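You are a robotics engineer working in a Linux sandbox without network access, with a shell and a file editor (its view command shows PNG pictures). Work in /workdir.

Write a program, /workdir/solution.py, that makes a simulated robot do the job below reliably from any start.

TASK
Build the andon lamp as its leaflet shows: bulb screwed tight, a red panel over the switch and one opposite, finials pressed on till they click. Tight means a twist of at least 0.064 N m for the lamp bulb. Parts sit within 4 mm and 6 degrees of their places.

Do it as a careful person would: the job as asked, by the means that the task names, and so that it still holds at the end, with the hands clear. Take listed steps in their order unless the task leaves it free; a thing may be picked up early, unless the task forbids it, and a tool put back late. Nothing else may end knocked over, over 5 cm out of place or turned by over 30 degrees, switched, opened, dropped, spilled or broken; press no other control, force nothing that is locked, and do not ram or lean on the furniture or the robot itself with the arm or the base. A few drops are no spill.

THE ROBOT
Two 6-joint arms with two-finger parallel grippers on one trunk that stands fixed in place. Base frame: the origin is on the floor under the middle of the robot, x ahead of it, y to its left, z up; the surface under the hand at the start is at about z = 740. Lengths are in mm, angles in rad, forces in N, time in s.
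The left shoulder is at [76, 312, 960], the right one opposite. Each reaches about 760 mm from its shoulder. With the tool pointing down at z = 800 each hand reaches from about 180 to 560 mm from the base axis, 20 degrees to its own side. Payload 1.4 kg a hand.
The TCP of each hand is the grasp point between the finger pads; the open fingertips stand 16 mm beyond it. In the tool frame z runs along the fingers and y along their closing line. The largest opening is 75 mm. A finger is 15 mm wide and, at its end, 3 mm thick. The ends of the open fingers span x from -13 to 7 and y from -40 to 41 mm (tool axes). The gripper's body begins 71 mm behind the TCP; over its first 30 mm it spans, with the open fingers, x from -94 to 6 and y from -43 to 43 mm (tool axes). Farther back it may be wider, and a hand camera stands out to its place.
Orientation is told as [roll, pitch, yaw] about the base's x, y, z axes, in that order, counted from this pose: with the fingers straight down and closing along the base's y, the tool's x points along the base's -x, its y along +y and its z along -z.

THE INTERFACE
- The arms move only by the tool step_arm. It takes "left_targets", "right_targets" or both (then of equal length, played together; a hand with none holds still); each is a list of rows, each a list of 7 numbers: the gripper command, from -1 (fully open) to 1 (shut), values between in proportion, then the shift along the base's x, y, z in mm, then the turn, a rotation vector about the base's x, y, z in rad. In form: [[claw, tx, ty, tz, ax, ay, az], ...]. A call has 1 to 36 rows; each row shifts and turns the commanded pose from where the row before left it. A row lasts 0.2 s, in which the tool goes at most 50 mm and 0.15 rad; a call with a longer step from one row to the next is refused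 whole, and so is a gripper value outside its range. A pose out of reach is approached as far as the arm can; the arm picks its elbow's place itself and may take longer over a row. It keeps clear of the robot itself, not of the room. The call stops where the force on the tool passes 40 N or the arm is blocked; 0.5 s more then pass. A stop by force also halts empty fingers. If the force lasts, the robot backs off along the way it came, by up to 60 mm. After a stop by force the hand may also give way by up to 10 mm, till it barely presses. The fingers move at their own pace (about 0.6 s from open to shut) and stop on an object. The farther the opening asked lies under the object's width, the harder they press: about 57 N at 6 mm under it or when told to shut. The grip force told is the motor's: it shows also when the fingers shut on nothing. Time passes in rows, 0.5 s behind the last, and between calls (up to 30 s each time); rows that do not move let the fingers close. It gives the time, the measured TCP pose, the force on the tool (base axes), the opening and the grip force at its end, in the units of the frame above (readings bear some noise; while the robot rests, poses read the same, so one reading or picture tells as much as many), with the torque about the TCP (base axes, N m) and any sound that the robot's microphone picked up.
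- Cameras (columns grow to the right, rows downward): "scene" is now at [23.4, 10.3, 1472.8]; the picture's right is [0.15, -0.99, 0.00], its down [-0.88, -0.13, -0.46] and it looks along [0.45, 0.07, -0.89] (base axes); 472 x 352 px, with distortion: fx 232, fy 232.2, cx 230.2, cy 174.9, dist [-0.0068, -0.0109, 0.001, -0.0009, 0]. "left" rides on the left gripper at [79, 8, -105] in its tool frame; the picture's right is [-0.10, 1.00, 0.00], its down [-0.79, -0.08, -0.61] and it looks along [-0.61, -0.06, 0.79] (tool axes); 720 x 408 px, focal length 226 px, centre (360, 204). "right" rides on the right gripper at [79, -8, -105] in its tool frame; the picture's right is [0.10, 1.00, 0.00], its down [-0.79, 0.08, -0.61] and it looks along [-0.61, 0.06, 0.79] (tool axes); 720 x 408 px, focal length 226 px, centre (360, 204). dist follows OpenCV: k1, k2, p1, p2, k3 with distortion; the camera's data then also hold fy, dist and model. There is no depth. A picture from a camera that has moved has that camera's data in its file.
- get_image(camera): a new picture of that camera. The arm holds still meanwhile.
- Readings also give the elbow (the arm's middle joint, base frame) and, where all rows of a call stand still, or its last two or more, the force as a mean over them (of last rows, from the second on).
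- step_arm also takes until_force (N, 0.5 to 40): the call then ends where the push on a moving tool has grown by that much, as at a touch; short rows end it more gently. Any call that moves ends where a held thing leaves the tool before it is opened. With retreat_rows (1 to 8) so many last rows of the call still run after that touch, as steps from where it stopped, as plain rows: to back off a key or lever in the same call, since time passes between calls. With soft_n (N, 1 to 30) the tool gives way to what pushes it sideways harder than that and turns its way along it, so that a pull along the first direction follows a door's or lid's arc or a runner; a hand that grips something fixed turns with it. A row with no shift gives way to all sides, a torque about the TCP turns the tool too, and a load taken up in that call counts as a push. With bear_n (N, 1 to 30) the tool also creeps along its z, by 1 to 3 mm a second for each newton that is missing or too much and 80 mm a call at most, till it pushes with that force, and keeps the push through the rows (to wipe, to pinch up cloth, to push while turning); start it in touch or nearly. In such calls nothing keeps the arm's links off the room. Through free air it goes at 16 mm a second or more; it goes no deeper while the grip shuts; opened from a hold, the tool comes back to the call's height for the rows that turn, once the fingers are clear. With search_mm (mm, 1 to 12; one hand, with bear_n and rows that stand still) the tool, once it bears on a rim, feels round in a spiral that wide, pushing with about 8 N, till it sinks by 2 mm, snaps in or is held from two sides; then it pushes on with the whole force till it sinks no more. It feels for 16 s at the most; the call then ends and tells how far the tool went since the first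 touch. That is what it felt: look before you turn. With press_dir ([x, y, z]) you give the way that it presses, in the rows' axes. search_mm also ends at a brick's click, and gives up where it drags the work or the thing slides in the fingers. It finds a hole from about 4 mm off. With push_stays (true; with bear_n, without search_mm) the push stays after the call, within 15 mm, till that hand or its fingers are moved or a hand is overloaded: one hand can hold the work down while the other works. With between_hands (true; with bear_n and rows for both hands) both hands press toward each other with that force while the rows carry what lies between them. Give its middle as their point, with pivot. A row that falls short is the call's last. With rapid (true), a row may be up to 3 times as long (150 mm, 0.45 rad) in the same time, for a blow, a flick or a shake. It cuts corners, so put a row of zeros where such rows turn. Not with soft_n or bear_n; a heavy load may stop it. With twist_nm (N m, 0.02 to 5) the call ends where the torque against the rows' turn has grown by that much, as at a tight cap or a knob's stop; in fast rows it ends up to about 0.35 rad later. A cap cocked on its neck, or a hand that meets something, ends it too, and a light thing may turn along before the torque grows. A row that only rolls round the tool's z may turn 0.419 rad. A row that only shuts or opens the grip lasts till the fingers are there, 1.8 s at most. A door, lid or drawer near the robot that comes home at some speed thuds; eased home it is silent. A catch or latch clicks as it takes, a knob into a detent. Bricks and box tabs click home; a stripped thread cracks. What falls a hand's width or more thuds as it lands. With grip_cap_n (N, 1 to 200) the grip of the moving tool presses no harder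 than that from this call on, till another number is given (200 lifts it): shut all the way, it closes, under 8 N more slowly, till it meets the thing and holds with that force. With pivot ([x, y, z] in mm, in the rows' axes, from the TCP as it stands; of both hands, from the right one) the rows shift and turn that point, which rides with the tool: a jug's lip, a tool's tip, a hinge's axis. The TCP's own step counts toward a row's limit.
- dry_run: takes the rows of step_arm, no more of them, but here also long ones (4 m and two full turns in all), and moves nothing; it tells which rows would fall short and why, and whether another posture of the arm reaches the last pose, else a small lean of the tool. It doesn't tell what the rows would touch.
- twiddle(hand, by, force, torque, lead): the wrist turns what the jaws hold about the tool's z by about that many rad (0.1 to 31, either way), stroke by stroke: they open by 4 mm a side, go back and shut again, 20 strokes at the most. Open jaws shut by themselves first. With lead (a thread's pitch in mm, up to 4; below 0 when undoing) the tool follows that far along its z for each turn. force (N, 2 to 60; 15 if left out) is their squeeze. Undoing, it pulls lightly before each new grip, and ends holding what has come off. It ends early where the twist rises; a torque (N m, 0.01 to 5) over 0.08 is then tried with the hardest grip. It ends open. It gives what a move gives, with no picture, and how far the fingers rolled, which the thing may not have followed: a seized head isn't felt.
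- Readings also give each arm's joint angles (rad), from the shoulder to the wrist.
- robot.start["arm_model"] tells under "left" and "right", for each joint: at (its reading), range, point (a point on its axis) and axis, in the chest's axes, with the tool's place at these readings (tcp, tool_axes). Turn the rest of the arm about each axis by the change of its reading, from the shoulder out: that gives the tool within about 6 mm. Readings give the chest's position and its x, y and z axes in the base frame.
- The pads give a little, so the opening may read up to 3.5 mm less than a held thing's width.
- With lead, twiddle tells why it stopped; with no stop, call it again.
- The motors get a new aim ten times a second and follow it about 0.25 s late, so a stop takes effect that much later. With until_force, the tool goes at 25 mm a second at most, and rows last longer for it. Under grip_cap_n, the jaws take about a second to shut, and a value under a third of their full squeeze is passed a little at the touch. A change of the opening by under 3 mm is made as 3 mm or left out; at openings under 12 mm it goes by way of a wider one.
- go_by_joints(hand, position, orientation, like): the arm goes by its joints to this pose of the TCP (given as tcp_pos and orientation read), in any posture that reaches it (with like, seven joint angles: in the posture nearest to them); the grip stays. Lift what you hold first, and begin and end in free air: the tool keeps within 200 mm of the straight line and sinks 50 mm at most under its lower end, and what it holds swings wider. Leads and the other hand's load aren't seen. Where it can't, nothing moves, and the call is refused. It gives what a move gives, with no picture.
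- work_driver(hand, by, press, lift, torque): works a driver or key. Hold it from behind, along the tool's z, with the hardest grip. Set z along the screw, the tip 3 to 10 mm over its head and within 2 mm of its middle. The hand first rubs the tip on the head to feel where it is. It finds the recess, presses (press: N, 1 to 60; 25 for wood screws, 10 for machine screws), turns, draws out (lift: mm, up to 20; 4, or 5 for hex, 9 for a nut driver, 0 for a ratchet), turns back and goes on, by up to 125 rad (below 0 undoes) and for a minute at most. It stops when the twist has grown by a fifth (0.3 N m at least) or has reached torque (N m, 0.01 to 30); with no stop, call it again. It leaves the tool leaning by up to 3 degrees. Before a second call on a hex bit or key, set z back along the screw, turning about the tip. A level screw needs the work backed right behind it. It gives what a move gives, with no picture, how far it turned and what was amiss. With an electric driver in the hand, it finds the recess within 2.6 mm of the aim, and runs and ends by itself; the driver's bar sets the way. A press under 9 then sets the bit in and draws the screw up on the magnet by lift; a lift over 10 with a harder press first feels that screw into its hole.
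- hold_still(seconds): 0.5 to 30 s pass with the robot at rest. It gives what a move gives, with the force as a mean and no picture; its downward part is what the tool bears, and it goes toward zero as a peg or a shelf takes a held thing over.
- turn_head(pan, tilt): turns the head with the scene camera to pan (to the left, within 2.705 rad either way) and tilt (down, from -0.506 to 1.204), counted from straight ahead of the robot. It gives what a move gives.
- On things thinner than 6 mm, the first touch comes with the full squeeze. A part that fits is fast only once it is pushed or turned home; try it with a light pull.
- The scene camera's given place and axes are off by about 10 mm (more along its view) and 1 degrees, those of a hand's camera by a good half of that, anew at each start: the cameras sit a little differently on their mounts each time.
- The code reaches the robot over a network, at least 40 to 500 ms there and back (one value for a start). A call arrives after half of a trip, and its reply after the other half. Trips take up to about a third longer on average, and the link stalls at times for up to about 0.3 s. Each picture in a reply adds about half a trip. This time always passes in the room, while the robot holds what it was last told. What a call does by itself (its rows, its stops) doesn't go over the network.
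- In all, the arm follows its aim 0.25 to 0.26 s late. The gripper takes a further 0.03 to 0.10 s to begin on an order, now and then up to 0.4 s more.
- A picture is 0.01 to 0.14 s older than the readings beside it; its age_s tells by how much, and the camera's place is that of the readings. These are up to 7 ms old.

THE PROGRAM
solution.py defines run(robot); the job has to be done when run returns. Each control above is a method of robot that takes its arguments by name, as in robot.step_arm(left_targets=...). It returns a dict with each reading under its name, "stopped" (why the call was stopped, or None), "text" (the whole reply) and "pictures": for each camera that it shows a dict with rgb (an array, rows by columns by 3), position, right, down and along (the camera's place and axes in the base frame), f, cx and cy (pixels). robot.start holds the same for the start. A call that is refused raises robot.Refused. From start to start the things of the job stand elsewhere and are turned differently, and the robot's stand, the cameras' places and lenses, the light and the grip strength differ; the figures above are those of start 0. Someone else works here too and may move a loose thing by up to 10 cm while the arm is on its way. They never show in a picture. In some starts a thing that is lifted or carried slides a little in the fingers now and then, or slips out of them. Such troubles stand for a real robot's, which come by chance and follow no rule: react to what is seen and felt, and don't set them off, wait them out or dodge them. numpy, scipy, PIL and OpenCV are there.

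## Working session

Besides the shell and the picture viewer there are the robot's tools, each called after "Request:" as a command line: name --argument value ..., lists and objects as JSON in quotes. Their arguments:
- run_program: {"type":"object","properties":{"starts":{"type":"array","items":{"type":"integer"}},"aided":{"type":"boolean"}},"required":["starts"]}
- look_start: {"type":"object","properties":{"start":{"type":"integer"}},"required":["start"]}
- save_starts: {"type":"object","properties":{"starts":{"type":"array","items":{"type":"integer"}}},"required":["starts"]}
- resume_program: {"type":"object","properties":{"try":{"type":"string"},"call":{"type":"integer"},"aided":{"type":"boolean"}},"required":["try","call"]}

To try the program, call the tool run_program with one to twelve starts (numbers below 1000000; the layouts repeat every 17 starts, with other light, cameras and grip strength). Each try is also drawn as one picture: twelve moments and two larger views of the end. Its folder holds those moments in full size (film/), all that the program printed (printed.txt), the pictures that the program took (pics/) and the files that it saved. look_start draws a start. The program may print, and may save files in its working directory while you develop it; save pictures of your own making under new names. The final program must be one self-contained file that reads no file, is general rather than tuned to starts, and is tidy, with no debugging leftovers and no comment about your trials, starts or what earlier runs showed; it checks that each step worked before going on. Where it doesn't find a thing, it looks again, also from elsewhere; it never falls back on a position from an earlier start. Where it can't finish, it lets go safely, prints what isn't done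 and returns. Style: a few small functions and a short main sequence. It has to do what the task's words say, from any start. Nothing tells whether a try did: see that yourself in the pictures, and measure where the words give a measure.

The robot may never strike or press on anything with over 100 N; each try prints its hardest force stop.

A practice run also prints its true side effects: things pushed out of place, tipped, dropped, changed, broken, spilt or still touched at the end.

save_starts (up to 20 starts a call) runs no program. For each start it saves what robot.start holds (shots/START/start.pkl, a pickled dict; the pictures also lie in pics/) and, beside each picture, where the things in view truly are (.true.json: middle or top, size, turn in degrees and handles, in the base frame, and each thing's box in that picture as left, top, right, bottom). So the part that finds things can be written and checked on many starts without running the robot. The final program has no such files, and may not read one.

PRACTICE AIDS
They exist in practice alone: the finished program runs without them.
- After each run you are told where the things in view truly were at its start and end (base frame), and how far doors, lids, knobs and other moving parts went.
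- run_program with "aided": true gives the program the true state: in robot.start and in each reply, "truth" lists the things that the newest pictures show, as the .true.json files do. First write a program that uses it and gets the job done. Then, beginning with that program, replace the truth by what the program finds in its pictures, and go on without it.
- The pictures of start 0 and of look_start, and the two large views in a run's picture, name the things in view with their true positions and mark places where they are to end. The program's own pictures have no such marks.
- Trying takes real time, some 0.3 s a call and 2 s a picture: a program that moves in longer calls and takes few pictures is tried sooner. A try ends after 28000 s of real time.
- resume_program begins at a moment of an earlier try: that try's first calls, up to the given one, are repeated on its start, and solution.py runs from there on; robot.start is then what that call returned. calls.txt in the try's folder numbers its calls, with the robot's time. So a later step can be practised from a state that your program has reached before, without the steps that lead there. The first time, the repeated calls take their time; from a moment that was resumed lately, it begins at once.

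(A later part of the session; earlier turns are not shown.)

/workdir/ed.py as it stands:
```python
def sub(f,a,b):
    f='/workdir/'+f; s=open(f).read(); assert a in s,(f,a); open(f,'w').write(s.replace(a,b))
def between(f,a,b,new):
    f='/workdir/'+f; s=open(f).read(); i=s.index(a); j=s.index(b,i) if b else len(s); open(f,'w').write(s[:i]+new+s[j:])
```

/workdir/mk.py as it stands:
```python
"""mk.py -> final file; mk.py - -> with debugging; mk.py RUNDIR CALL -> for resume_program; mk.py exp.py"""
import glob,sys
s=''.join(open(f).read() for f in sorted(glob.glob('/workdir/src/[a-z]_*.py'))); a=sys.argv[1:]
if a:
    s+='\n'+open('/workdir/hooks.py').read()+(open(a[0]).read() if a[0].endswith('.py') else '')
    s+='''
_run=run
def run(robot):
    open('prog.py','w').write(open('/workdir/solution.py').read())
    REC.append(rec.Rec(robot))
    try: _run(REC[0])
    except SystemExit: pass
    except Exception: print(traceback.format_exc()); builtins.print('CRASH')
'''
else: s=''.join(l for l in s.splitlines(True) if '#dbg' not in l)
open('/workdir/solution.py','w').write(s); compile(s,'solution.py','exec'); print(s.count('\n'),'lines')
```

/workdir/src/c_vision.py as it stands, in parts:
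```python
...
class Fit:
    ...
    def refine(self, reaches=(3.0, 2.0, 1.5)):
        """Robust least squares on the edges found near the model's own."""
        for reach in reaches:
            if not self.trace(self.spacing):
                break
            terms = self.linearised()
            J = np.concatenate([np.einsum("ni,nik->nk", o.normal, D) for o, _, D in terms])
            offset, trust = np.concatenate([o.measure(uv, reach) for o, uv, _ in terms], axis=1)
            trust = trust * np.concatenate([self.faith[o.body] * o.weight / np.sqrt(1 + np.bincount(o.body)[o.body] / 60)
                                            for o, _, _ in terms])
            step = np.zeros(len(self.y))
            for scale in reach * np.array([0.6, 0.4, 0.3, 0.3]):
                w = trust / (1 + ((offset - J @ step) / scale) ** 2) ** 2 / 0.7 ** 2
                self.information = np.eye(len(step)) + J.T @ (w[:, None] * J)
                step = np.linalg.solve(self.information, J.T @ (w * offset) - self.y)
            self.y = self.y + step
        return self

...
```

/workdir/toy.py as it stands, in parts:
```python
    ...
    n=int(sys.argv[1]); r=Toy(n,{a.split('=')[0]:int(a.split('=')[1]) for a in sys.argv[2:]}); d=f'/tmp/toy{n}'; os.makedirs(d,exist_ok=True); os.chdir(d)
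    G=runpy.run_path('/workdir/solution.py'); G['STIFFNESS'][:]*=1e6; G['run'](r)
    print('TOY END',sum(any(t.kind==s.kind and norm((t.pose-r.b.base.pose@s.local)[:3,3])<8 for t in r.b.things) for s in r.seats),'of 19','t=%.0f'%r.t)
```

```bash
cd /workdir && python - <<'E'
from ed import *
sub('src/c_vision.py','''            trust = trust * np.concatenate([self.faith[o.body] * o.weight / np.sqrt(1 + np.bincount(o.body)[o.body] / 60)
                                            for o, _, _ in terms])
''','''            trust = trust * np.concatenate([
                self.faith[o.body] * o.weight / np.sqrt(1 + np.bincount(o.body)[o.body] / 60) for o, _, _ in terms])
''')
E
python t91.py; tail -2 /tmp/toy12/log.txt | cut -c1-150; python mk.py && cp solution.py /tmp/final_try.py && (OMP_NUM_THREADS=1 timeout 1500 python toy.py 9 > /tmp/toy9.out 2>&1 &) ; sleep 20; python mk.py -; sleep 500; cat /tmp/toy12.out /tmp/toy9.out; tail -2 /tmp/toy12/log.txt | cut -c1-150
```

```text
once: ['run', '__len__']
attrs never read: set()
unused in into_grooves {'seat'}
long [] 2448
[28]   found holder [-199. -261.   15.] 0 0.61 
[30]   examined holder [-199. -261.   15.] [(np.float64(0.74), 148)] (array([-199., -261.,   15.]), 0, True, 0, np.float64(0.92), np.float64(0.66), ''
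2448 lines
2546 lines
[642]   at grasp [-0. -0. -0.  0.  0. -0.] [0 0 0] 
[643]   shut 14.705241537616011 15.6 0 [-0. -0. -0.  0.  0. -0.] [0 0 0]
```

```bash
cd /workdir && sleep 100; cat /tmp/toy12.out /tmp/toy9.out; ls /tmp/toy9; grep -E "==|setback|Trace|Error" /tmp/toy12/log.txt | tail -12 | cut -c1-150; pgrep -af toy.py
```

```text
   TOY put down battery [-147.1 -346.2    8.1] fell -2
   TOY put down finial [ -75.8 -198.9    9.1] fell -2
   TOY put down finial [ 42.  330.1   9.1] fell -2
   TOY seated battery [-0.1  0.1  5.9]
   TOY seated holder [ 0.  0. -4.]
   TOY seated bulb [ 0.1  0.2 -4. ]
   TOY seated bulb [0.1 0.1 0. ]
   TOY seated bulb [ 0.1  0.1 -1.9]
   TOY seated bulb [ 0.1  0.1 -2.8]
   TOY seated bulb [ 0.1  0.1 -3.6]
   TOY seated bulb [ 0.1  0.1 -4.5]
   TOY seated bulb [ 0.1  0.1 -5.4]
   TOY seated bulb [ 0.1  0.1 -6.2]
   TOY seated bulb [ 0.1  0.1 -7.1]
   TOY seated bulb [ 0.  -0.  -7.9]
   TOY seated bulb [ 0. -0. -7.]
   TOY seated post [-0.2 -0.1 -4.1]
   TOY seated post [-0.  -0.1 -3.9]
   TOY seated post [-0.3 -0.2 -3.9]
   TOY seated post [-0.3 -0.1 -4. ]
   TOY seated red panel [ 0.   0.1 -0.1]
   TOY seated red panel [ 0.1 -0.   0.3]
   TOY seated cream panel [-0.1  0.1 -0. ]
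   TOY seated cream panel [-0.2  0.  -0.2]
   TOY seated plain rail [-0.  -0.1 -2. ]
   TOY seated plain rail [-0.2  0.  -1.9]
   TOY seated lipped rail [ 0.1  0.1 -2. ]
   TOY put down lipped rail [-21.5 367.6  11. ] fell 5
   TOY seated lipped rail [-0. -0. -2.]
   TOY seated finial [ 0.1 -0.  -2.9]
   TOY seated finial [-0.  0. -0.]
   TOY seated finial [ 0.2  0.1 -2.9]
   TOY seated finial [-0. -0. -0.]
   TOY seated finial [-0.   0.2 -2.8]
   TOY seated finial [ 0.  0. -0.]
   TOY seated finial [-0.1 -0.3 -2.9]
   TOY seated finial [ 0. -0. -0.]
filled 19 of 19
TOY END 19 of 19 t=1718
[449] == cream panel [  0. -55.] call 449 t=1172 cpu=417
[463]   setback: the cream panel does not go in
[471]   setback: the cream panel does not go in
[488] == plain rail [ 0. 55.] call 488 t=1284 cpu=437
[503] == plain rail [  0. -55.] call 503 t=1324 cpu=446
[518] == lipped rail [55.  0.] call 518 t=1364 cpu=453
[533] == lipped rail [-55.   0.] call 533 t=1405 cpu=463
[562] == finial [55. 55.] call 562 t=1478 cpu=496
[588] == finial [ 55. -55.] call 588 t=1542 cpu=518
[613] == finial [-55.  55.] call 613 t=1597 cpu=533
[638] == finial [-55. -55.] call 638 t=1654 cpu=546
[665] == end t=1718 cpu=558 19
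3352 timeout 1500 python toy.py 9
```

```bash
cd /workdir && for i in $(seq 50); do pgrep -f toy.py >/dev/null || break; sleep 10; done; grep -v "TOY seated" /tmp/toy9.out; python mk.py - ; rm -rf src_c14; cp -r src src_c14; df -h /workdir | tail -1
```

```text
2546 lines
/dev/vda        252G  8.8G   73G  11% /
```

```bash
cd /workdir && pgrep -af toy.py; ps aux | grep "toy.py 9" | head -3; cat /tmp/toy9.out; ls /tmp/toy9; which py-spy gdb; sed -n 1,58p toy.py | cut -c1-200
```

```text
3352 timeout 1500 python toy.py 9
agent     3352  0.0  0.0   7696  3208 ?        S    09:16   0:00 timeout 1500 python toy.py 9
agent     3623  0.0  0.0   4324  2692 ?        S    09:36   0:00 grep toy.py 9
"""offline kinematic stand-in: python toy.py START [drop=N] [move=N]"""
import runpy,os,sys,types,pickle,json,time
os.chdir('/workdir'); import t16,lay; from dev import *
def render(cam,f,c,size,bodies):
    W,H=size; Zb=np.full((H,W),1e4,np.float32); im=np.zeros((H,W,3),np.float32)+COLOURS['room']; cols=np.array(list(COLOURS.values()),np.float32); up=inv(cam)[:3,2]
    light=unit(up+.35*inv(cam)[:3,0]+.2*inv(cam)[:3,1])
    for sh,T in bodies:
        T=inv(cam)@T
        for pl,co,m in zip(sh.planes_at(T).astype(np.float32),apply(T,sh.corners),sh.material):
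            if (co[:,2]<1).all(): continue
            uv=c+f*co[:,:2]/np.maximum(co[:,2:],1); lo,hi=(uv.min(0),uv.max(0)+2) if (co[:,2]>1).all() else (np.zeros(2),np.array(size))
            x0,y0=np.clip(lo,0,size).astype(int); x1,y1=np.clip(hi,0,size).astype(int)
            if x1<=x0 or y1<=y0: continue
            pl=np.unique(pl,axis=0); u=((np.arange(x0,x1)-c[0])/f).astype(np.float32)[None,None]; v=((np.arange(y0,y1)-c[1])/f).astype(np.float32)[None,:,None]
            sl=pl[:,0,None,None]*u+pl[:,1,None,None]*v+pl[:,2,None,None]+np.float32(1e-9); r=-pl[:,3,None,None]/sl; e=np.where(sl<0,r,-1e9); near=e.max(0)
            hit=(near<np.where(sl>0,r,1e9).min(0))&(near>1)&(near<Zb[y0:y1,x0:x1])
            if hit.any(): Zb[y0:y1,x0:x1][hit]=near[hit]; im[y0:y1,x0:x1][hit]=cols[m]*np.exp(.35*(pl[e[:,hit].argmax(0),:3]@light-1))[:,None]
    return (cv2.GaussianBlur(im,(0,0),.7)+np.random.normal(0,1.5,im.shape)).clip(0,255).astype(np.uint8)
class Toy:
    class Refused(Exception): pass
    def __init__(s,n,opt):
        s.b=t16.fake(n); s.st=pickle.load(open(f'shots/{n}/start.pkl','rb')); s.t=0; s.opt=opt; s.rng=np.random.default_rng(n); s.picks=0; s.turned=0
        while sum(t.kind=='finial' for t in s.b.things)<4:
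            p=np.r_[s.rng.uniform(-190,60),s.rng.uniform(-200,90),9.1]
            if s.b.obstacles().gaps(p[None])[0]>40: s.b.things.append(Thing('finial',pose(p)))
        for a in s.b.arms: a.read(s.st); a.errors[ZERO][3:]=s.rng.normal(0,.03,3); a.cmd=links(a.side,a.q)[2]
        s.seats=lamp_seats(s.b.base); s.start={**s.reply(),'pictures':{c:s.pic(c) for c in('left','right','scene')}}
    def reply(s,stopped=None,text=''):
        r=dict(stopped=stopped,text=text,time=s.t)
        for a in s.b.arms:
            T=links(a.side,a.q)[2]; r.update({a.name+'_tcp_pos':T[:3,3],a.name+'_orientation':Rotation.from_matrix((T@TOOL_DOWN)[:3,:3]).as_euler('xyz'),a.name+'_grip_width':a.width,a.name+'_ft_force'
        return r
    def pic(s,c):
        bodies=s.b.bodies()+[x for a in s.b.arms for x in s.b.arm_bodies(a) if x[0] is not BRACKET or a.name!=c]+[(a.held.shape,a.tool@a.held.pose) for a in s.b.arms if a.held]; p=dict(s.st['pictures'
        if c=='scene': told=View(p).told; cam=a.stand@told
        else: cam=a.tool@a.mount; told=links(a.side,a.q)[2]@a.mount; p.update(right=told[:3,0],down=told[:3,1],along=told[:3,2],position=told[:3,3])
        p['rgb']=render(cam,p['f'],np.array([p['cx'],p['cy']])-.5,p['rgb'].shape[1::-1],bodies); return p
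    def get_image(s,camera): return {**s.reply(),'pictures':{camera:s.pic(camera)}}
    def turn_head(s,**k): return s.reply()
    def twiddle(s,**k): return s.reply(text='the twist rose')
    def rest(s,t):
        if t.kind=='base': return
        for seat in s.seats:
            for G in alike(t.kind,seat.local) if seat.kind==t.kind else []:
                G=s.b.base.pose@G; g=gap(G,t.pose)
                if norm(g[:2])<3 and norm(g[3:])<.2 and g[2]<seat.entry: t.pose=raised(G,-7*(t.kind=='bulb')*min(s.turned/19,1)); t.sat=1; print('   TOY seated',t.kind,g[:3]); return
        R=max(LOOKS[t.kind][1],key=lambda R:abs(R[2,:3]@t.pose[2,:3])) if t.kind not in('bulb','post') else None
        if t.kind in('bulb','post') or t.kind=='finial' and t.pose[2,2]<.8: T=pose(turn=np.arctan2(t.pose[1,2],t.pose[0,2])*Z)@ON_END
        else:
            k=abs(t.pose[2,:3]).argmax(); d=t.pose[:3,k]*np.sign(t.pose[2,k]); T=pose(turn=unit(np.cross(d,Z))*np.arccos(d[2].clip(-1,1)))@t.pose
        h=t.pose[2,3]; T[:3,3]=t.pose[:3,3]; t.pose=raised(T,ground(T[:3,3])-apply(T,t.shape.points)[:,2].min()); print('   TOY put down',t.kind,t.pose[:3,3],'fell %.0f'%(h-t.pose[2,3]))
    def step_arm(s,**k):
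        a=s.b.arms['right_targets' in k]; rows=k[a.name+'_targets']; s.t+=.2*len(rows)+.9; assert 0<len(rows)<=36; worst=9
        if 'twist_nm' in k:
            s.turned+=abs(sum(r[6] for r in rows))
            if s.turned>19:
                for t in s.b.things:
                    if t.kind=='bulb': t.down=1which: no py-spy in (/usr/local/sbin:/usr/local/bin:/usr/sbin:/usr/bin:/sbin:/bin)
which: no gdb in (/usr/local/sbin:/usr/local/bin:/usr/sbin:/usr/bin:/sbin:/bin)
```

```bash
cd /workdir && kill -INT 3354; sleep 3; cat /tmp/toy9.out | cut -c1-140 | tail -70
```

```text
(no output)
```

```bash
cd /workdir && sleep 200; pgrep -af toy.py; cat /tmp/toy9.out | cut -c1-140 | tail -70
```

```text
3352 timeout 1500 python toy.py 9
```

```bash
cd /workdir && kill 3354; sed -i "s#G=runpy.run_path('/workdir/solution.py')#G=runpy.run_path(os.environ.get('PROG','/workdir/solution.py'))#" toy.py; cp solution.py /tmp/dbg_try.py; (PROG=/tmp/dbg_try.py OMP_NUM_THREADS=1 timeout 1800 python -u toy.py 9 > /tmp/toy9.out 2>&1 &); (PROG=/tmp/final_try.py OMP_NUM_THREADS=1 timeout 1800 python -u toy.py 12 > /tmp/toy12.out 2>&1 &); sleep 560; cat /tmp/toy12.out | tail -5; grep -E "==|setback|Trace|Error|move" /tmp/toy9/log.txt | cut -c1-150 | tail -30
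```

```text
   TOY seated finial [-0.22 -0.07 -2.94]
   TOY seated finial [ 0.02  0.   -0.03]
   TOY seated finial [-0.01  0.08 -2.94]
   TOY seated finial [ 0.17 -0.   -0.03]
TOY END 19 of 19 t=1788
[396] == cream panel [ 0. 55.] call 396 t=1027 cpu=391
[396]   move cream panel left 1.7 [-87. 170.  62.] to [-43.1  55.   97.8] None [25. 25.] 4.0
[409]   setback: the cream panel does not go in
[409]   move cream panel left 3.8 [22.4 -0.1 56. ] to [-43.1  54.9  97.8] None [180.  25.] 3.0
[417]   setback: the cream panel does not go in
[417]   move cream panel left 6.8 [22.6 -0.1 56. ] to [-43.2  55.   97.8] None [180.  25.] 3.0
[432] == cream panel [  0. -55.] call 432 t=1130 cpu=410
[432]   move cream panel left 5.0 [ 53. 170.  62.] to [-43.  -55.1  97.8] None [30. 30.] 4.0
[445]   setback: the cream panel does not go in
[445]   move cream panel left 3.9 [26.5 -0.1 53.9] to [-42.9 -55.   97.8] None [180.  30.] 3.0
[453]   setback: the cream panel does not go in
[453]   move cream panel left 6.9 [26.7 -0.1 53.8] to [-43.1 -54.9  97.8] None [180.  30.] 3.0
[471] == plain rail [ 0. 55.] call 471 t=1240 cpu=423
[471]   move plain rail left 1.4 [-50.  275.    5.6] to [-43.   54.9 166. ] None [10. 10.] 18.0
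[487] == plain rail [  0. -55.] call 487 t=1282 cpu=429
[487]   move plain rail left 5.5 [-35.  520.   -1.9] to [-15.  286.2  14.2] 0 [ 5. 47.] 11.0
[502]   move plain rail left 1.7 [-15.1 286.2   5.5] to [-43.1 -55.  166. ] None [20. 20.] 18.0
[517] == lipped rail [55.  0.] call 517 t=1355 cpu=452
[517]   move lipped rail left 2.4 [-49.9 364.9  11.1] to [ 11.9  -0.1 171.5] None [40. 40.] 18.0
[531] == lipped rail [-55.   0.] call 531 t=1392 cpu=459
[531]   move lipped rail left 1.3 [-50.  409.9  11.1] to [-98.1  -0.2 171.5] None [10. 10.] 18.0
[545] == finial [55. 55.] call 545 t=1428 cpu=465
[545]   move finial left 2.6 [-152.3 -207.4    9.1] to [ 11.9  54.9 192.6] None [20. 20.] 16.0
[570] == finial [ 55. -55.] call 570 t=1488 cpu=487
[570]   move finial left 2.9 [ -62.  -206.9    9.1] to [ 12.  -55.  192.6] None [25. 25.] 16.0
[594] == finial [-55.  55.] call 594 t=1544 cpu=507
[594]   move finial left 1.8 [-156.7  320.9    9.1] to [-98.   54.9 192.6] None [10. 10.] 16.0
[618] == finial [-55. -55.] call 618 t=1598 cpu=524
[618]   move finial right 3.2 [  27.5 -116.8    9.1] to [-97.9 -55.2 192.6] None [40. 40.] 16.0
[646] == end t=1668 cpu=540 19
```

```bash
cd /workdir && pkill -f toy.py; python mk.py -
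```

```text
2546 lines
```

Request:
run_program --starts '[109,110,111,112,113,114,115,116,117,118,119,120]' --aided true

```text
start 109: the program ran to its end; ended at 2762 s after 801 calls; force stops 0; side effects: none; picture: runs/034_start109/film.png
truly, at the start (base frame, mm): battery pack middle [331.0, -89.0, 759.0], turned -147.0 degrees; bulb holder middle [652.0, -230.0, 761.0], turned -108.0 degrees; lamp post middle [565.0, -220.0, 839.0], turned -90.0 degrees; red lamp panel middle [333.0, 120.0, 813.0], turned -90.0 degrees; plain rail middle [440.0, 225.0, 756.0], turned 0.0 degrees; lamp post middle [565.0, -280.0, 839.0], turned -90.0 degrees; cream lamp panel middle [403.0, 120.0, 813.0], turned -90.0 degrees; plain rail middle [440.0, 270.0, 756.0], turned 0.0 degrees; lamp post middle [565.0, -340.0, 839.0], turned -90.0 degrees; red lamp panel middle [473.0, 120.0, 813.0], turned -90.0 degrees; lipped rail middle [440.0, 315.0, 762.0], turned 0.0 degrees; lamp post middle [565.0, -400.0, 839.0], turned -90.0 degrees; cream lamp panel middle [543.0, 120.0, 813.0], turned -90.0 degrees; lipped rail middle [500.0, 414.0, 758.0], turned 60.0 degrees; lamp bulb middle [500.0, -461.0, 767.0], turned -99.0 degrees; brass finial middle [474.0, -204.0, 760.0], turned -28.0 degrees
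truly, at the end (base frame, mm): lamp post middle [397.0, -104.0, 855.0], turned -2.0 degrees; red lamp panel middle [509.0, -53.0, 849.0], turned -92.0 degrees; plain rail middle [455.0, 4.0, 917.0], turned -2.0 degrees; lamp post middle [510.0, 2.0, 855.0], turned -92.0 degrees; cream lamp panel middle [455.0, 4.0, 849.0], turned -2.0 degrees; plain rail middle [452.0, -106.0, 918.0], turned -2.0 degrees; lamp post middle [507.0, -108.0, 855.0], turned -92.0 degrees; red lamp panel middle [398.0, -49.0, 849.0], turned -92.0 degrees; lipped rail middle [399.0, -49.0, 923.0], turned -91.0 degrees; lamp post middle [400.0, 6.0, 855.0], turned -92.0 degrees; cream lamp panel middle [452.0, -106.0, 849.0], turned -2.0 degrees; lipped rail middle [508.0, -53.0, 923.0], turned -91.0 degrees; brass finial middle [507.0, -108.0, 944.0], turned -26.0 degrees; brass finial middle [400.0, 6.0, 944.0], turned -37.0 degrees; brass finial middle [397.0, -104.0, 944.0], turned -18.0 degrees; brass finial middle [510.0, 2.0, 944.0], turned -85.0 degrees
filled 19 of 19

start 110: the program ran to its end; ended at 2482 s after 714 calls; force stops 0; side effects: none; picture: runs/034_start110/film.png
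truly, at the start (base frame, mm): battery pack middle [310.0, 69.0, 759.0], turned 75.0 degrees; bulb holder middle [398.0, -4.0, 766.0], turned -159.0 degrees; lamp post middle [565.0, -20.0, 839.0], turned -90.0 degrees; red lamp panel middle [333.0, 320.0, 813.0], turned -90.0 degrees; plain rail middle [495.0, 425.0, 756.0], turned 175.0 degrees; lamp post middle [565.0, -80.0, 839.0], turned -90.0 degrees; cream lamp panel middle [403.0, 320.0, 813.0], turned -90.0 degrees; plain rail middle [407.0, 476.0, 756.0], turned -8.0 degrees; lamp post middle [565.0, -140.0, 839.0], turned -90.0 degrees; red lamp panel middle [473.0, 320.0, 813.0], turned -90.0 degrees; lipped rail middle [485.0, 622.0, 749.0], turned -176.0 degrees; lamp post middle [565.0, -200.0, 839.0], turned -90.0 degrees; cream lamp panel middle [543.0, 320.0, 813.0], turned -90.0 degrees; lipped rail middle [440.0, 560.0, 762.0], turned 0.0 degrees; lamp bulb middle [494.0, -230.0, 767.0], turned 62.0 degrees; brass finial middle [369.0, 197.0, 760.0], turned -85.0 degrees
truly, at the end (base frame, mm): bulb holder middle [452.0, 151.0, 796.0], turned 0.0 degrees; lamp post middle [508.0, 205.0, 855.0], turned -90.0 degrees; red lamp panel middle [507.0, 151.0, 849.0], turned -91.0 degrees; plain rail middle [451.0, 96.0, 917.0], turned 179.0 degrees; lamp post middle [506.0, 95.0, 855.0], turned -91.0 degrees; cream lamp panel middle [452.0, 205.0, 849.0], turned 0.0 degrees; plain rail middle [453.0, 205.0, 917.0], turned -1.0 degrees; lamp post middle [397.0, 206.0, 855.0], turned -1.0 degrees; red lamp panel middle [397.0, 151.0, 849.0], turned -91.0 degrees; lipped rail middle [396.0, 151.0, 923.0], turned -90.0 degrees; lamp post middle [396.0, 96.0, 855.0], turned -91.0 degrees; cream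 lamp panel middle [451.0, 95.0, 849.0], turned -1.0 degrees; lipped rail middle [507.0, 150.0, 923.0], turned -91.0 degrees; lamp bulb middle [452.0, 151.0, 822.0], turned 170.0 degrees; brass finial middle [508.0, 205.0, 944.0], turned 11.0 degrees; brass finial middle [506.0, 95.0, 944.0], turned -178.0 degrees
filled 19 of 19

start 111: the program ran to its end; ended at 1594 s after 455 calls; force stops 0; side effects: none; picture: runs/034_start111/film.png
truly, at the start (base frame, mm): battery pack middle [313.0, -56.0, 759.0], turned -167.0 degrees; bulb holder middle [391.0, -170.0, 766.0], turned -21.0 degrees; lamp post middle [565.0, -70.0, 839.0], turned -90.0 degrees; red lamp panel middle [333.0, 270.0, 813.0], turned -90.0 degrees; plain rail middle [440.0, 375.0, 756.0], turned 0.0 degrees; lamp post middle [565.0, -130.0, 839.0], turned -90.0 degrees; cream lamp panel middle [403.0, 270.0, 813.0], turned -90.0 degrees; plain rail middle [455.0, 620.0, 749.0], turned 152.0 degrees; lamp post middle [565.0, -190.0, 839.0], turned -90.0 degrees; red lamp panel middle [473.0, 270.0, 813.0], turned -90.0 degrees; lipped rail middle [440.0, 465.0, 762.0], turned 0.0 degrees; lamp post middle [565.0, -250.0, 839.0], turned -90.0 degrees; cream lamp panel middle [543.0, 270.0, 813.0], turned -90.0 degrees; lipped rail middle [440.0, 510.0, 762.0], turned 0.0 degrees; lamp bulb middle [484.0, -283.0, 767.0], turned 14.0 degrees; brass finial middle [428.0, -107.0, 760.0], turned -7.0 degrees
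truly, at the end (base frame, mm): lamp post middle [501.0, 162.0, 855.0], turned -86.0 degrees; red lamp panel middle [505.0, 107.0, 849.0], turned -86.0 degrees; plain rail middle [440.0, 375.0, 756.0], turned 0.0 degrees; lamp post middle [509.0, 52.0, 855.0], turned -86.0 degrees; cream lamp panel middle [446.0, 159.0, 849.0], turned 4.0 degrees; plain rail middle [370.0, 613.0, 749.0], turned 154.0 degrees; lamp post middle [391.0, 154.0, 855.0], turned 4.0 degrees; red lamp panel middle [395.0, 100.0, 849.0], turned -86.0 degrees; lipped rail middle [440.0, 465.0, 762.0], turned 0.0 degrees; lamp post middle [399.0, 45.0, 855.0], turned -86.0 degrees; cream lamp panel middle [545.0, 270.0, 813.0], turned -90.0 degrees; lipped rail middle [440.0, 510.0, 762.0], turned 0.0 degrees; lamp bulb middle [450.0, 103.0, 822.0], turned -121.0 degrees; brass finial middle [474.0, -74.0, 760.0], turned -48.0 degrees; brass finial middle [428.0, -107.0, 760.0], turned -7.0 degrees; brass finial middle [415.0, -17.0, 760.0], turned -70.0 degrees
filled 10 of 19

start 112: the program ran to its end; ended at 2257 s after 687 calls; force stops 0; side effects: none; picture: runs/034_start112/film.png
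truly, at the start (base frame, mm): battery pack middle [394.0, -32.0, 759.0], turned 107.0 degrees; bulb holder middle [498.0, -88.0, 766.0], turned 125.0 degrees; lamp post middle [565.0, -20.0, 839.0], turned -90.0 degrees; red lamp panel middle [333.0, 320.0, 813.0], turned -90.0 degrees; plain rail middle [440.0, 425.0, 756.0], turned 0.0 degrees; lamp post middle [565.0, -80.0, 839.0], turned -90.0 degrees; cream lamp panel middle [403.0, 320.0, 813.0], turned -90.0 degrees; plain rail middle [440.0, 470.0, 756.0], turned 0.0 degrees; lamp post middle [565.0, -140.0, 839.0], turned -90.0 degrees; red lamp panel middle [473.0, 320.0, 813.0], turned -90.0 degrees; lipped rail middle [440.0, 515.0, 762.0], turned 0.0 degrees; lamp post middle [565.0, -200.0, 839.0], turned -90.0 degrees; cream lamp panel middle [543.0, 320.0, 813.0], turned -90.0 degrees; lipped rail middle [447.0, 617.0, 758.0], turned -133.0 degrees; lamp bulb middle [428.0, -175.0, 767.0], turned 74.0 degrees; brass finial middle [286.0, -46.0, 760.0], turned -2.0 degrees
truly, at the end (base frame, mm): bulb holder middle [449.0, 150.0, 796.0], turned -177.0 degrees; lamp post middle [502.0, 207.0, 855.0], turned -88.0 degrees; red lamp panel middle [504.0, 153.0, 849.0], turned -88.0 degrees; plain rail middle [451.0, 96.0, 918.0], turned 1.0 degrees; lamp post middle [506.0, 97.0, 855.0], turned -88.0 degrees; cream lamp panel middle [447.0, 205.0, 849.0], turned 2.0 degrees; plain rail middle [447.0, 205.0, 917.0], turned 2.0 degrees; lamp post middle [392.0, 203.0, 855.0], turned 2.0 degrees; red lamp panel middle [394.0, 149.0, 849.0], turned -88.0 degrees; lipped rail middle [504.0, 152.0, 923.0], turned -88.0 degrees; lamp post middle [396.0, 94.0, 855.0], turned -88.0 degrees; cream lamp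 panel middle [451.0, 95.0, 849.0], turned -178.0 degrees; lipped rail middle [394.0, 149.0, 923.0], turned 92.0 degrees; lamp bulb middle [449.0, 150.0, 822.0], turned -149.0 degrees; brass finial middle [502.0, 207.0, 944.0], turned 44.0 degrees; brass finial middle [396.0, 94.0, 944.0], turned -178.0 degrees
filled 19 of 19

start 113: the program ran to its end; ended at 2076 s after 611 calls; force stops 0; side effects: none; picture: runs/034_start113/film.png
truly, at the start (base frame, mm): battery pack middle [271.0, -151.0, 759.0], turned 92.0 degrees; bulb holder middle [405.0, -161.0, 766.0], turned -37.0 degrees; lamp post middle [515.0, -120.0, 839.0], turned -90.0 degrees; red lamp panel middle [283.0, 220.0, 813.0], turned -90.0 degrees; plain rail middle [390.0, 325.0, 756.0], turned 0.0 degrees; lamp post middle [515.0, -180.0, 839.0], turned -90.0 degrees; cream lamp panel middle [353.0, 220.0, 813.0], turned -90.0 degrees; plain rail middle [460.0, 563.0, 745.0], turned -18.0 degrees; lamp post middle [515.0, -240.0, 839.0], turned -90.0 degrees; red lamp panel middle [423.0, 220.0, 813.0], turned -90.0 degrees; lipped rail middle [360.0, 380.0, 762.0], turned 174.0 degrees; lamp post middle [515.0, -300.0, 839.0], turned -90.0 degrees; cream lamp panel middle [493.0, 220.0, 813.0], turned -90.0 degrees; lipped rail middle [390.0, 460.0, 762.0], turned 0.0 degrees; lamp bulb middle [459.0, -338.0, 767.0], turned 66.0 degrees; brass finial middle [263.0, 38.0, 760.0], turned -116.0 degrees
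truly, at the end (base frame, mm): bulb holder middle [439.0, 51.0, 796.0], turned -179.0 degrees; lamp post middle [494.0, 107.0, 855.0], turned -89.0 degrees; red lamp panel middle [384.0, 52.0, 849.0], turned -90.0 degrees; plain rail middle [440.0, -4.0, 918.0], turned 1.0 degrees; lamp post middle [495.0, -3.0, 855.0], turned -89.0 degrees; plain rail middle [438.0, 107.0, 917.0], turned 0.0 degrees; lamp post middle [384.0, 106.0, 855.0], turned -89.0 degrees; red lamp panel middle [494.0, 52.0, 849.0], turned -90.0 degrees; lipped rail middle [384.0, 51.0, 923.0], turned 91.0 degrees; lamp post middle [385.0, -4.0, 855.0], turned -89.0 degrees; cream lamp panel middle [440.0, -3.0, 849.0], turned 0.0 degrees; lipped rail middle [494.0, 52.0, 923.0], turned -89.0 degrees; lamp bulb middle [439.0, 51.0, 822.0], turned 170.0 degrees; brass finial middle [494.0, 107.0, 944.0], turned 34.0 degrees; brass finial middle [384.0, 106.0, 944.0], turned 55.0 degrees; brass finial middle [384.0, -4.0, 944.0], turned -162.0 degrees
filled 19 of 19

start 114: the program ran to its end; ended at 2384 s after 719 calls; force stops 0; side effects: none; picture: runs/034_start114/film.png
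truly, at the start (base frame, mm): battery pack middle [322.0, -86.0, 759.0], turned 9.0 degrees; bulb holder middle [291.0, -261.0, 766.0], turned 99.0 degrees; lamp post middle [565.0, -170.0, 839.0], turned -90.0 degrees; red lamp panel middle [333.0, 170.0, 813.0], turned -90.0 degrees; plain rail middle [440.0, 275.0, 756.0], turned 0.0 degrees; lamp post middle [565.0, -230.0, 839.0], turned -90.0 degrees; cream lamp panel middle [403.0, 170.0, 813.0], turned -90.0 degrees; plain rail middle [381.0, 322.0, 756.0], turned 5.0 degrees; lamp post middle [565.0, -290.0, 839.0], turned -90.0 degrees; red lamp panel middle [473.0, 170.0, 813.0], turned -90.0 degrees; lipped rail middle [344.0, 392.0, 762.0], turned -177.0 degrees; lamp post middle [565.0, -350.0, 839.0], turned -90.0 degrees; cream lamp panel middle [543.0, 170.0, 813.0], turned -90.0 degrees; lipped rail middle [368.0, 488.0, 754.0], turned 30.0 degrees; lamp bulb middle [423.0, -408.0, 767.0], turned -18.0 degrees; brass finial middle [362.0, 77.0, 760.0], turned 95.0 degrees
truly, at the end (base frame, mm): lamp post middle [509.0, 56.0, 855.0], turned -90.0 degrees; red lamp panel middle [509.0, 1.0, 849.0], turned -90.0 degrees; plain rail middle [454.0, -54.0, 918.0], turned 0.0 degrees; lamp post middle [509.0, -55.0, 855.0], turned -90.0 degrees; cream lamp panel middle [454.0, 56.0, 849.0], turned 0.0 degrees; plain rail middle [454.0, 55.0, 917.0], turned 0.0 degrees; lamp post middle [399.0, 56.0, 855.0], turned 0.0 degrees; red lamp panel middle [399.0, 1.0, 849.0], turned -90.0 degrees; lipped rail middle [508.0, 0.0, 923.0], turned -90.0 degrees; lamp post middle [399.0, -54.0, 855.0], turned -90.0 degrees; cream lamp panel middle [454.0, -54.0, 849.0], turned 0.0 degrees; lipped rail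 middle [399.0, 1.0, 923.0], turned -90.0 degrees; brass finial middle [509.0, -55.0, 944.0], turned 150.0 degrees; brass finial middle [509.0, 56.0, 944.0], turned -145.0 degrees; brass finial middle [399.0, -54.0, 944.0], turned -103.0 degrees; brass finial middle [399.0, 56.0, 944.0], turned 69.0 degrees
filled 19 of 19

start 115: the program ran to its end; ended at 2875 s after 809 calls; force stops 0; side effects: none; picture: runs/034_start115/film.png
truly, at the start (base frame, mm): battery pack middle [270.0, -195.0, 759.0], turned 171.0 degrees; bulb holder middle [448.0, -220.0, 766.0], turned 100.0 degrees; lamp post middle [515.0, -120.0, 839.0], turned -90.0 degrees; red lamp panel middle [283.0, 220.0, 813.0], turned -90.0 degrees; plain rail middle [390.0, 325.0, 756.0], turned 0.0 degrees; lamp post middle [515.0, -180.0, 839.0], turned -90.0 degrees; cream lamp panel middle [353.0, 220.0, 813.0], turned -90.0 degrees; plain rail middle [316.0, 401.0, 756.0], turned -177.0 degrees; lamp post middle [515.0, -240.0, 839.0], turned -90.0 degrees; red lamp panel middle [423.0, 220.0, 813.0], turned -90.0 degrees; lipped rail middle [383.0, 533.0, 751.0], turned 31.0 degrees; lamp post middle [515.0, -300.0, 839.0], turned -90.0 degrees; cream lamp panel middle [493.0, 220.0, 813.0], turned -90.0 degrees; lipped rail middle [390.0, 460.0, 762.0], turned 0.0 degrees; lamp bulb middle [562.0, -239.0, 767.0], turned 86.0 degrees; brass finial middle [551.0, -138.0, 760.0], turned -135.0 degrees
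truly, at the end (base frame, mm): lamp post middle [495.0, -5.0, 855.0], turned -90.0 degrees; red lamp panel middle [385.0, 50.0, 849.0], turned -90.0 degrees; plain rail middle [441.0, 105.0, 917.0], turned 0.0 degrees; lamp post middle [495.0, 106.0, 855.0], turned 180.0 degrees; cream lamp panel middle [440.0, 106.0, 849.0], turned 0.0 degrees; plain rail middle [441.0, -5.0, 917.0], turned -180.0 degrees; lamp post middle [385.0, 105.0, 855.0], turned 180.0 degrees; red lamp panel middle [495.0, 51.0, 849.0], turned -90.0 degrees; lipped rail middle [495.0, 50.0, 923.0], turned -90.0 degrees; lamp post middle [385.0, -5.0, 855.0], turned 0.0 degrees; cream lamp panel middle [440.0, -5.0, 849.0], turned 1.0 degrees; lipped rail middle [385.0, 50.0, 923.0], turned -90.0 degrees; brass finial middle [385.0, -5.0, 944.0], turned -47.0 degrees; brass finial middle [385.0, 105.0, 944.0], turned -115.0 degrees; brass finial middle [495.0, 106.0, 944.0], turned -92.0 degrees; brass finial middle [495.0, -5.0, 944.0], turned -145.0 degrees
filled 19 of 19

start 116: the program ran to its end; ended at 2431 s after 679 calls; force stops 0; side effects: none; picture: runs/034_start116/film.png
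truly, at the start (base frame, mm): battery pack middle [558.0, 72.0, 759.0], turned -126.0 degrees; bulb holder middle [421.0, -220.0, 766.0], turned 151.0 degrees; lamp post middle [515.0, -170.0, 839.0], turned -90.0 degrees; red lamp panel middle [283.0, 170.0, 813.0], turned -90.0 degrees; plain rail middle [455.0, 293.0, 756.0], turned 150.0 degrees; lamp post middle [515.0, -230.0, 839.0], turned -90.0 degrees; cream lamp panel middle [353.0, 170.0, 813.0], turned -90.0 degrees; plain rail middle [427.0, 513.0, 745.0], turned -154.0 degrees; lamp post middle [515.0, -290.0, 839.0], turned -90.0 degrees; red lamp panel middle [423.0, 170.0, 813.0], turned -90.0 degrees; lipped rail middle [279.0, 367.0, 762.0], turned 90.0 degrees; lamp post middle [515.0, -350.0, 839.0], turned -90.0 degrees; cream lamp panel middle [493.0, 170.0, 813.0], turned -90.0 degrees; lipped rail middle [408.0, 390.0, 762.0], turned 13.0 degrees; lamp bulb middle [528.0, -402.0, 767.0], turned 24.0 degrees; brass finial middle [239.0, 20.0, 760.0], turned 93.0 degrees
truly, at the end (base frame, mm): lamp post middle [496.0, 55.0, 855.0], turned -90.0 degrees; red lamp panel middle [495.0, 0.0, 849.0], turned -90.0 degrees; plain rail middle [441.0, 55.0, 917.0], turned 180.0 degrees; lamp post middle [495.0, -55.0, 855.0], turned -90.0 degrees; cream lamp panel middle [441.0, 55.0, 849.0], turned 0.0 degrees; plain rail middle [440.0, -55.0, 918.0], turned 180.0 degrees; lamp post middle [386.0, 55.0, 855.0], turned -90.0 degrees; red lamp panel middle [385.0, 1.0, 849.0], turned -90.0 degrees; lipped rail middle [385.0, 0.0, 923.0], turned -91.0 degrees; lamp post middle [385.0, -55.0, 855.0], turned -90.0 degrees; cream lamp panel middle [440.0, -55.0, 849.0], turned 0.0 degrees;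 lipped rail middle [495.0, 0.0, 923.0], turned -90.0 degrees; brass finial middle [496.0, 55.0, 944.0], turned 82.0 degrees; brass finial middle [385.0, -55.0, 944.0], turned -171.0 degrees; brass finial middle [386.0, 55.0, 944.0], turned 123.0 degrees; brass finial middle [495.0, -55.0, 944.0], turned -76.0 degrees
filled 19 of 19

start 117: the program ran to its end; ended at 1133 s after 325 calls; force stops 0; side effects: none; picture: runs/034_start117/film.png
truly, at the start (base frame, mm): battery pack middle [337.0, -113.0, 759.0], turned -64.0 degrees; bulb holder middle [242.0, -82.0, 766.0], turned -60.0 degrees; lamp post middle [515.0, -70.0, 839.0], turned -90.0 degrees; red lamp panel middle [283.0, 270.0, 813.0], turned -90.0 degrees; plain rail middle [390.0, 375.0, 756.0], turned 0.0 degrees; lamp post middle [515.0, -130.0, 839.0], turned -90.0 degrees; cream lamp panel middle [353.0, 270.0, 813.0], turned -90.0 degrees; plain rail middle [390.0, 420.0, 756.0], turned 0.0 degrees; lamp post middle [515.0, -190.0, 839.0], turned -90.0 degrees; red lamp panel middle [423.0, 270.0, 813.0], turned -90.0 degrees; lipped rail middle [509.0, 482.0, 762.0], turned 89.0 degrees; lamp post middle [515.0, -250.0, 839.0], turned -90.0 degrees; cream lamp panel middle [493.0, 270.0, 813.0], turned -90.0 degrees; lipped rail middle [388.0, 608.0, 751.0], turned -66.0 degrees; lamp bulb middle [255.0, -203.0, 767.0], turned -61.0 degrees; brass finial middle [265.0, 106.0, 760.0], turned 139.0 degrees
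truly, at the end (base frame, mm): battery pack middle [440.0, 101.0, 771.0], turned -90.0 degrees; bulb holder middle [441.0, 99.0, 802.0], turned -90.0 degrees; lamp post middle [515.0, -70.0, 839.0], turned -90.0 degrees; red lamp panel middle [283.0, 270.0, 813.0], turned -90.0 degrees; plain rail middle [390.0, 375.0, 756.0], turned 0.0 degrees; lamp post middle [515.0, -130.0, 839.0], turned -90.0 degrees; cream lamp panel middle [353.0, 270.0, 813.0], turned -90.0 degrees; plain rail middle [390.0, 420.0, 756.0], turned 0.0 degrees; lamp post middle [515.0, -190.0, 839.0], turned -90.0 degrees; red lamp panel middle [423.0, 270.0, 813.0], turned -90.0 degrees; lipped rail middle [509.0, 482.0, 762.0], turned 89.0 degrees; lamp post middle [515.0, -250.0, 839.0], turned -90.0 degrees; cream lamp panel middle [493.0, 270.0, 813.0], turned -90.0 degrees; lipped rail middle [388.0, 608.0, 751.0], turned -66.0 degrees; lamp bulb middle [437.0, 103.0, 836.0], turned -139.0 degrees; brass finial middle [265.0, 106.0, 760.0], turned 139.0 degrees
filled 2 of 19

start 118: the program ran to its end; ended at 2262 s after 664 calls; force stops 0; side effects: none; picture: runs/034_start118/film.png
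truly, at the start (base frame, mm): battery pack middle [429.0, -64.0, 759.0], turned -109.0 degrees; bulb holder middle [296.0, 20.0, 766.0], turned 50.0 degrees; lamp post middle [565.0, -20.0, 839.0], turned -90.0 degrees; red lamp panel middle [333.0, 320.0, 813.0], turned -90.0 degrees; plain rail middle [440.0, 425.0, 756.0], turned 0.0 degrees; lamp post middle [565.0, -80.0, 839.0], turned -90.0 degrees; cream lamp panel middle [403.0, 320.0, 813.0], turned -90.0 degrees; plain rail middle [440.0, 470.0, 756.0], turned 0.0 degrees; lamp post middle [565.0, -140.0, 839.0], turned -90.0 degrees; red lamp panel middle [473.0, 320.0, 813.0], turned -90.0 degrees; lipped rail middle [503.0, 560.0, 762.0], turned -53.0 degrees; lamp post middle [565.0, -200.0, 839.0], turned -90.0 degrees; cream lamp panel middle [543.0, 320.0, 813.0], turned -90.0 degrees; lipped rail middle [404.0, 650.0, 751.0], turned 180.0 degrees; lamp bulb middle [320.0, -185.0, 767.0], turned 175.0 degrees; brass finial middle [642.0, 12.0, 749.0], turned 15.0 degrees
truly, at the end (base frame, mm): bulb holder middle [449.0, 152.0, 796.0], turned 92.0 degrees; lamp post middle [503.0, 208.0, 855.0], turned -88.0 degrees; red lamp panel middle [504.0, 154.0, 849.0], turned -89.0 degrees; plain rail middle [450.0, 97.0, 918.0], turned 1.0 degrees; lamp post middle [505.0, 98.0, 855.0], turned -89.0 degrees; cream lamp panel middle [448.0, 207.0, 849.0], turned 1.0 degrees; plain rail middle [448.0, 207.0, 917.0], turned 1.0 degrees; lamp post middle [393.0, 206.0, 855.0], turned 1.0 degrees; red lamp panel middle [394.0, 152.0, 849.0], turned -88.0 degrees; lipped rail middle [395.0, 151.0, 923.0], turned -88.0 degrees; lamp post middle [396.0, 97.0, 855.0], turned -89.0 degrees; cream lamp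 panel middle [451.0, 97.0, 849.0], turned -179.0 degrees; lipped rail middle [504.0, 153.0, 923.0], turned 91.0 degrees; lamp bulb middle [449.0, 152.0, 822.0], turned 171.0 degrees; brass finial middle [396.0, 97.0, 944.0], turned 96.0 degrees; brass finial middle [503.0, 208.0, 944.0], turned 141.0 degrees
filled 19 of 19

start 119: the program ran to its end; ended at 2114 s after 620 calls; force stops 0; side effects: none; picture: runs/034_start119/film.png
truly, at the start (base frame, mm): battery pack middle [257.0, -17.0, 759.0], turned 159.0 degrees; bulb holder middle [248.0, -198.0, 766.0], turned -104.0 degrees; lamp post middle [515.0, -120.0, 839.0], turned -90.0 degrees; red lamp panel middle [283.0, 220.0, 813.0], turned -90.0 degrees; plain rail middle [390.0, 325.0, 756.0], turned 0.0 degrees; lamp post middle [515.0, -180.0, 839.0], turned -90.0 degrees; cream lamp panel middle [353.0, 220.0, 813.0], turned -90.0 degrees; plain rail middle [390.0, 370.0, 756.0], turned 0.0 degrees; lamp post middle [515.0, -240.0, 839.0], turned -90.0 degrees; red lamp panel middle [423.0, 220.0, 813.0], turned -90.0 degrees; lipped rail middle [483.0, 474.0, 762.0], turned -82.0 degrees; lamp post middle [515.0, -300.0, 839.0], turned -90.0 degrees; cream lamp panel middle [493.0, 220.0, 813.0], turned -90.0 degrees; lipped rail middle [382.0, 495.0, 762.0], turned 36.0 degrees; lamp bulb middle [459.0, -310.0, 767.0], turned 30.0 degrees; brass finial middle [452.0, -57.0, 760.0], turned -174.0 degrees
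truly, at the end (base frame, mm): bulb holder middle [440.0, 50.0, 796.0], turned 0.0 degrees; lamp post middle [495.0, 106.0, 855.0], turned -90.0 degrees; red lamp panel middle [385.0, 51.0, 849.0], turned -90.0 degrees; plain rail middle [440.0, -5.0, 918.0], turned 1.0 degrees; lamp post middle [495.0, -4.0, 855.0], turned -90.0 degrees; plain rail middle [440.0, 105.0, 917.0], turned 0.0 degrees; lamp post middle [385.0, 105.0, 855.0], turned -90.0 degrees; red lamp panel middle [495.0, 51.0, 849.0], turned -89.0 degrees; lipped rail middle [385.0, 50.0, 923.0], turned -90.0 degrees; lamp post middle [385.0, -5.0, 855.0], turned -90.0 degrees; cream lamp panel middle [440.0, -5.0, 849.0], turned 0.0 degrees; lipped rail middle [495.0, 50.0, 923.0], turned -90.0 degrees; lamp bulb middle [440.0, 50.0, 822.0], turned 71.0 degrees; brass finial middle [385.0, -6.0, 944.0], turned -157.0 degrees; brass finial middle [385.0, 105.0, 944.0], turned -87.0 degrees; brass finial middle [495.0, 106.0, 944.0], turned -16.0 degrees
filled 19 of 19

start 120: the program ran to its end; ended at 2409 s after 716 calls; force stops 0; side effects: none; picture: runs/034_start120/film.png
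truly, at the start (base frame, mm): battery pack middle [628.0, 41.0, 755.0], turned 91.0 degrees; bulb holder middle [306.0, -199.0, 766.0], turned -123.0 degrees; lamp post middle [565.0, -170.0, 839.0], turned -90.0 degrees; red lamp panel middle [333.0, 170.0, 813.0], turned -90.0 degrees; plain rail middle [389.0, 271.0, 756.0], turned -12.0 degrees; lamp post middle [565.0, -230.0, 839.0], turned -90.0 degrees; cream lamp panel middle [403.0, 170.0, 813.0], turned -90.0 degrees; plain rail middle [359.0, 419.0, 756.0], turned 172.0 degrees; lamp post middle [565.0, -290.0, 839.0], turned -90.0 degrees; red lamp panel middle [473.0, 170.0, 813.0], turned -90.0 degrees; lipped rail middle [563.0, 358.0, 762.0], turned -75.0 degrees; lamp post middle [565.0, -350.0, 839.0], turned -90.0 degrees; cream lamp panel middle [543.0, 170.0, 813.0], turned -90.0 degrees; lipped rail middle [427.0, 502.0, 751.0], turned -21.0 degrees; lamp bulb middle [326.0, -284.0, 767.0], turned 55.0 degrees; brass finial middle [448.0, 146.0, 760.0], turned 93.0 degrees
truly, at the end (base frame, mm): lamp post middle [513.0, 49.0, 855.0], turned -93.0 degrees; red lamp panel middle [510.0, -5.0, 849.0], turned -93.0 degrees; plain rail middle [457.0, 53.0, 917.0], turned -4.0 degrees; lamp post middle [506.0, -61.0, 855.0], turned -93.0 degrees; cream lamp panel middle [458.0, 53.0, 849.0], turned -3.0 degrees; plain rail middle [452.0, -57.0, 918.0], turned 177.0 degrees; lamp post middle [403.0, 55.0, 855.0], turned -3.0 degrees; red lamp panel middle [400.0, 1.0, 849.0], turned -93.0 degrees; lipped rail middle [509.0, -6.0, 923.0], turned -94.0 degrees; lamp post middle [396.0, -55.0, 855.0], turned -93.0 degrees; cream lamp panel middle [452.0, -58.0, 849.0], turned -3.0 degrees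; lipped rail middle [399.0, 0.0, 923.0], turned -93.0 degrees; brass finial middle [513.0, 49.0, 944.0], turned 64.0 degrees; brass finial middle [396.0, -55.0, 944.0], turned -172.0 degrees; brass finial middle [403.0, 56.0, 944.0], turned -15.0 degrees; brass finial middle [506.0, -61.0, 944.0], turned -141.0 degrees
filled 19 of 19
```

```bash
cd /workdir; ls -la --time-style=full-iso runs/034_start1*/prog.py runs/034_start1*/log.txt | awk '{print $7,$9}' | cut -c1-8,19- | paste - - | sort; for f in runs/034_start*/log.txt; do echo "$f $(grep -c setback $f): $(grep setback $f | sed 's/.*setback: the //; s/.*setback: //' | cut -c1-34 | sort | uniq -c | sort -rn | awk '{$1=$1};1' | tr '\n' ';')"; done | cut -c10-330
```

```text
10:38:29 runs/034_start117/log.txt	09:51:54 runs/034_start117/prog.py
10:53:42 runs/034_start111/log.txt	09:52:02 runs/034_start111/prog.py
11:05:44 runs/034_start113/log.txt	09:51:26 runs/034_start113/prog.py
11:10:10 runs/034_start119/log.txt	09:52:19 runs/034_start119/prog.py
11:14:09 runs/034_start112/log.txt	09:51:26 runs/034_start112/prog.py
11:16:03 runs/034_start114/log.txt	09:52:23 runs/034_start114/prog.py
11:16:48 runs/034_start118/log.txt	09:52:18 runs/034_start118/prog.py
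11:17:30 runs/034_start116/log.txt	09:51:27 runs/034_start116/prog.py
11:18:00 runs/034_start120/log.txt	09:52:17 runs/034_start120/prog.py
11:20:30 runs/034_start110/log.txt	09:51:23 runs/034_start110/prog.py
11:25:16 runs/034_start115/log.txt	09:51:54 runs/034_start115/prog.py
11:27:04 runs/034_start109/log.txt	09:52:00 runs/034_start109/prog.py
start109/log.txt 10: 3 plain rail does not go in;1 red panel does not go in;1 lipped rail does not go in;1 left arm was stopped: it fell shor;1 finial does not snap on;1 fingers do not get round the plain;1 cream panel does not go in;1 bulb is not where it was;
start110/log.txt 3: 1 red panel does not go in;1 lipped rail is not where it was;1 bulb is not where it was;
start111/log.txt 23: 20 no hand finds a way to do it;1 red panel does not go in;1 post does not go in;1 cream panel does not go in;
start112/log.txt 10: 7 post does not go in;1 lipped rail does not go in;1 finial does not go in;1 cream panel is not where it was;
start113/log.txt 2: 1 cream panel does not go in;1 bulb is not where it was;
start114/log.txt 1: 1 post does not go in;
start115/log.txt 5: 2 no bulb is in sight;1 red panel does not go in;1 post does not go in;1 cream panel does not go in;
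start116/log.txt 2: 1 lipped rail does not go in;1 finial is not where it was;
start117/log.txt 21: 19 bulb does not go in;1 holder does not go in;1 bulb does not sit in its seat;
start118/log.txt 6: 4 red panel does not go in;1 post does not go in;1 bulb is not where it was;
start119/log.txt 4: 2 post does not go in;1 lipped rail does not go in;1 finial does not go in;
start120/log.txt 7: 3 post does not go in;1 left arm was stopped: stopped in r;1 left arm was stopped: it fell shor;1 finial does not snap on;1 finial does not go in;
```

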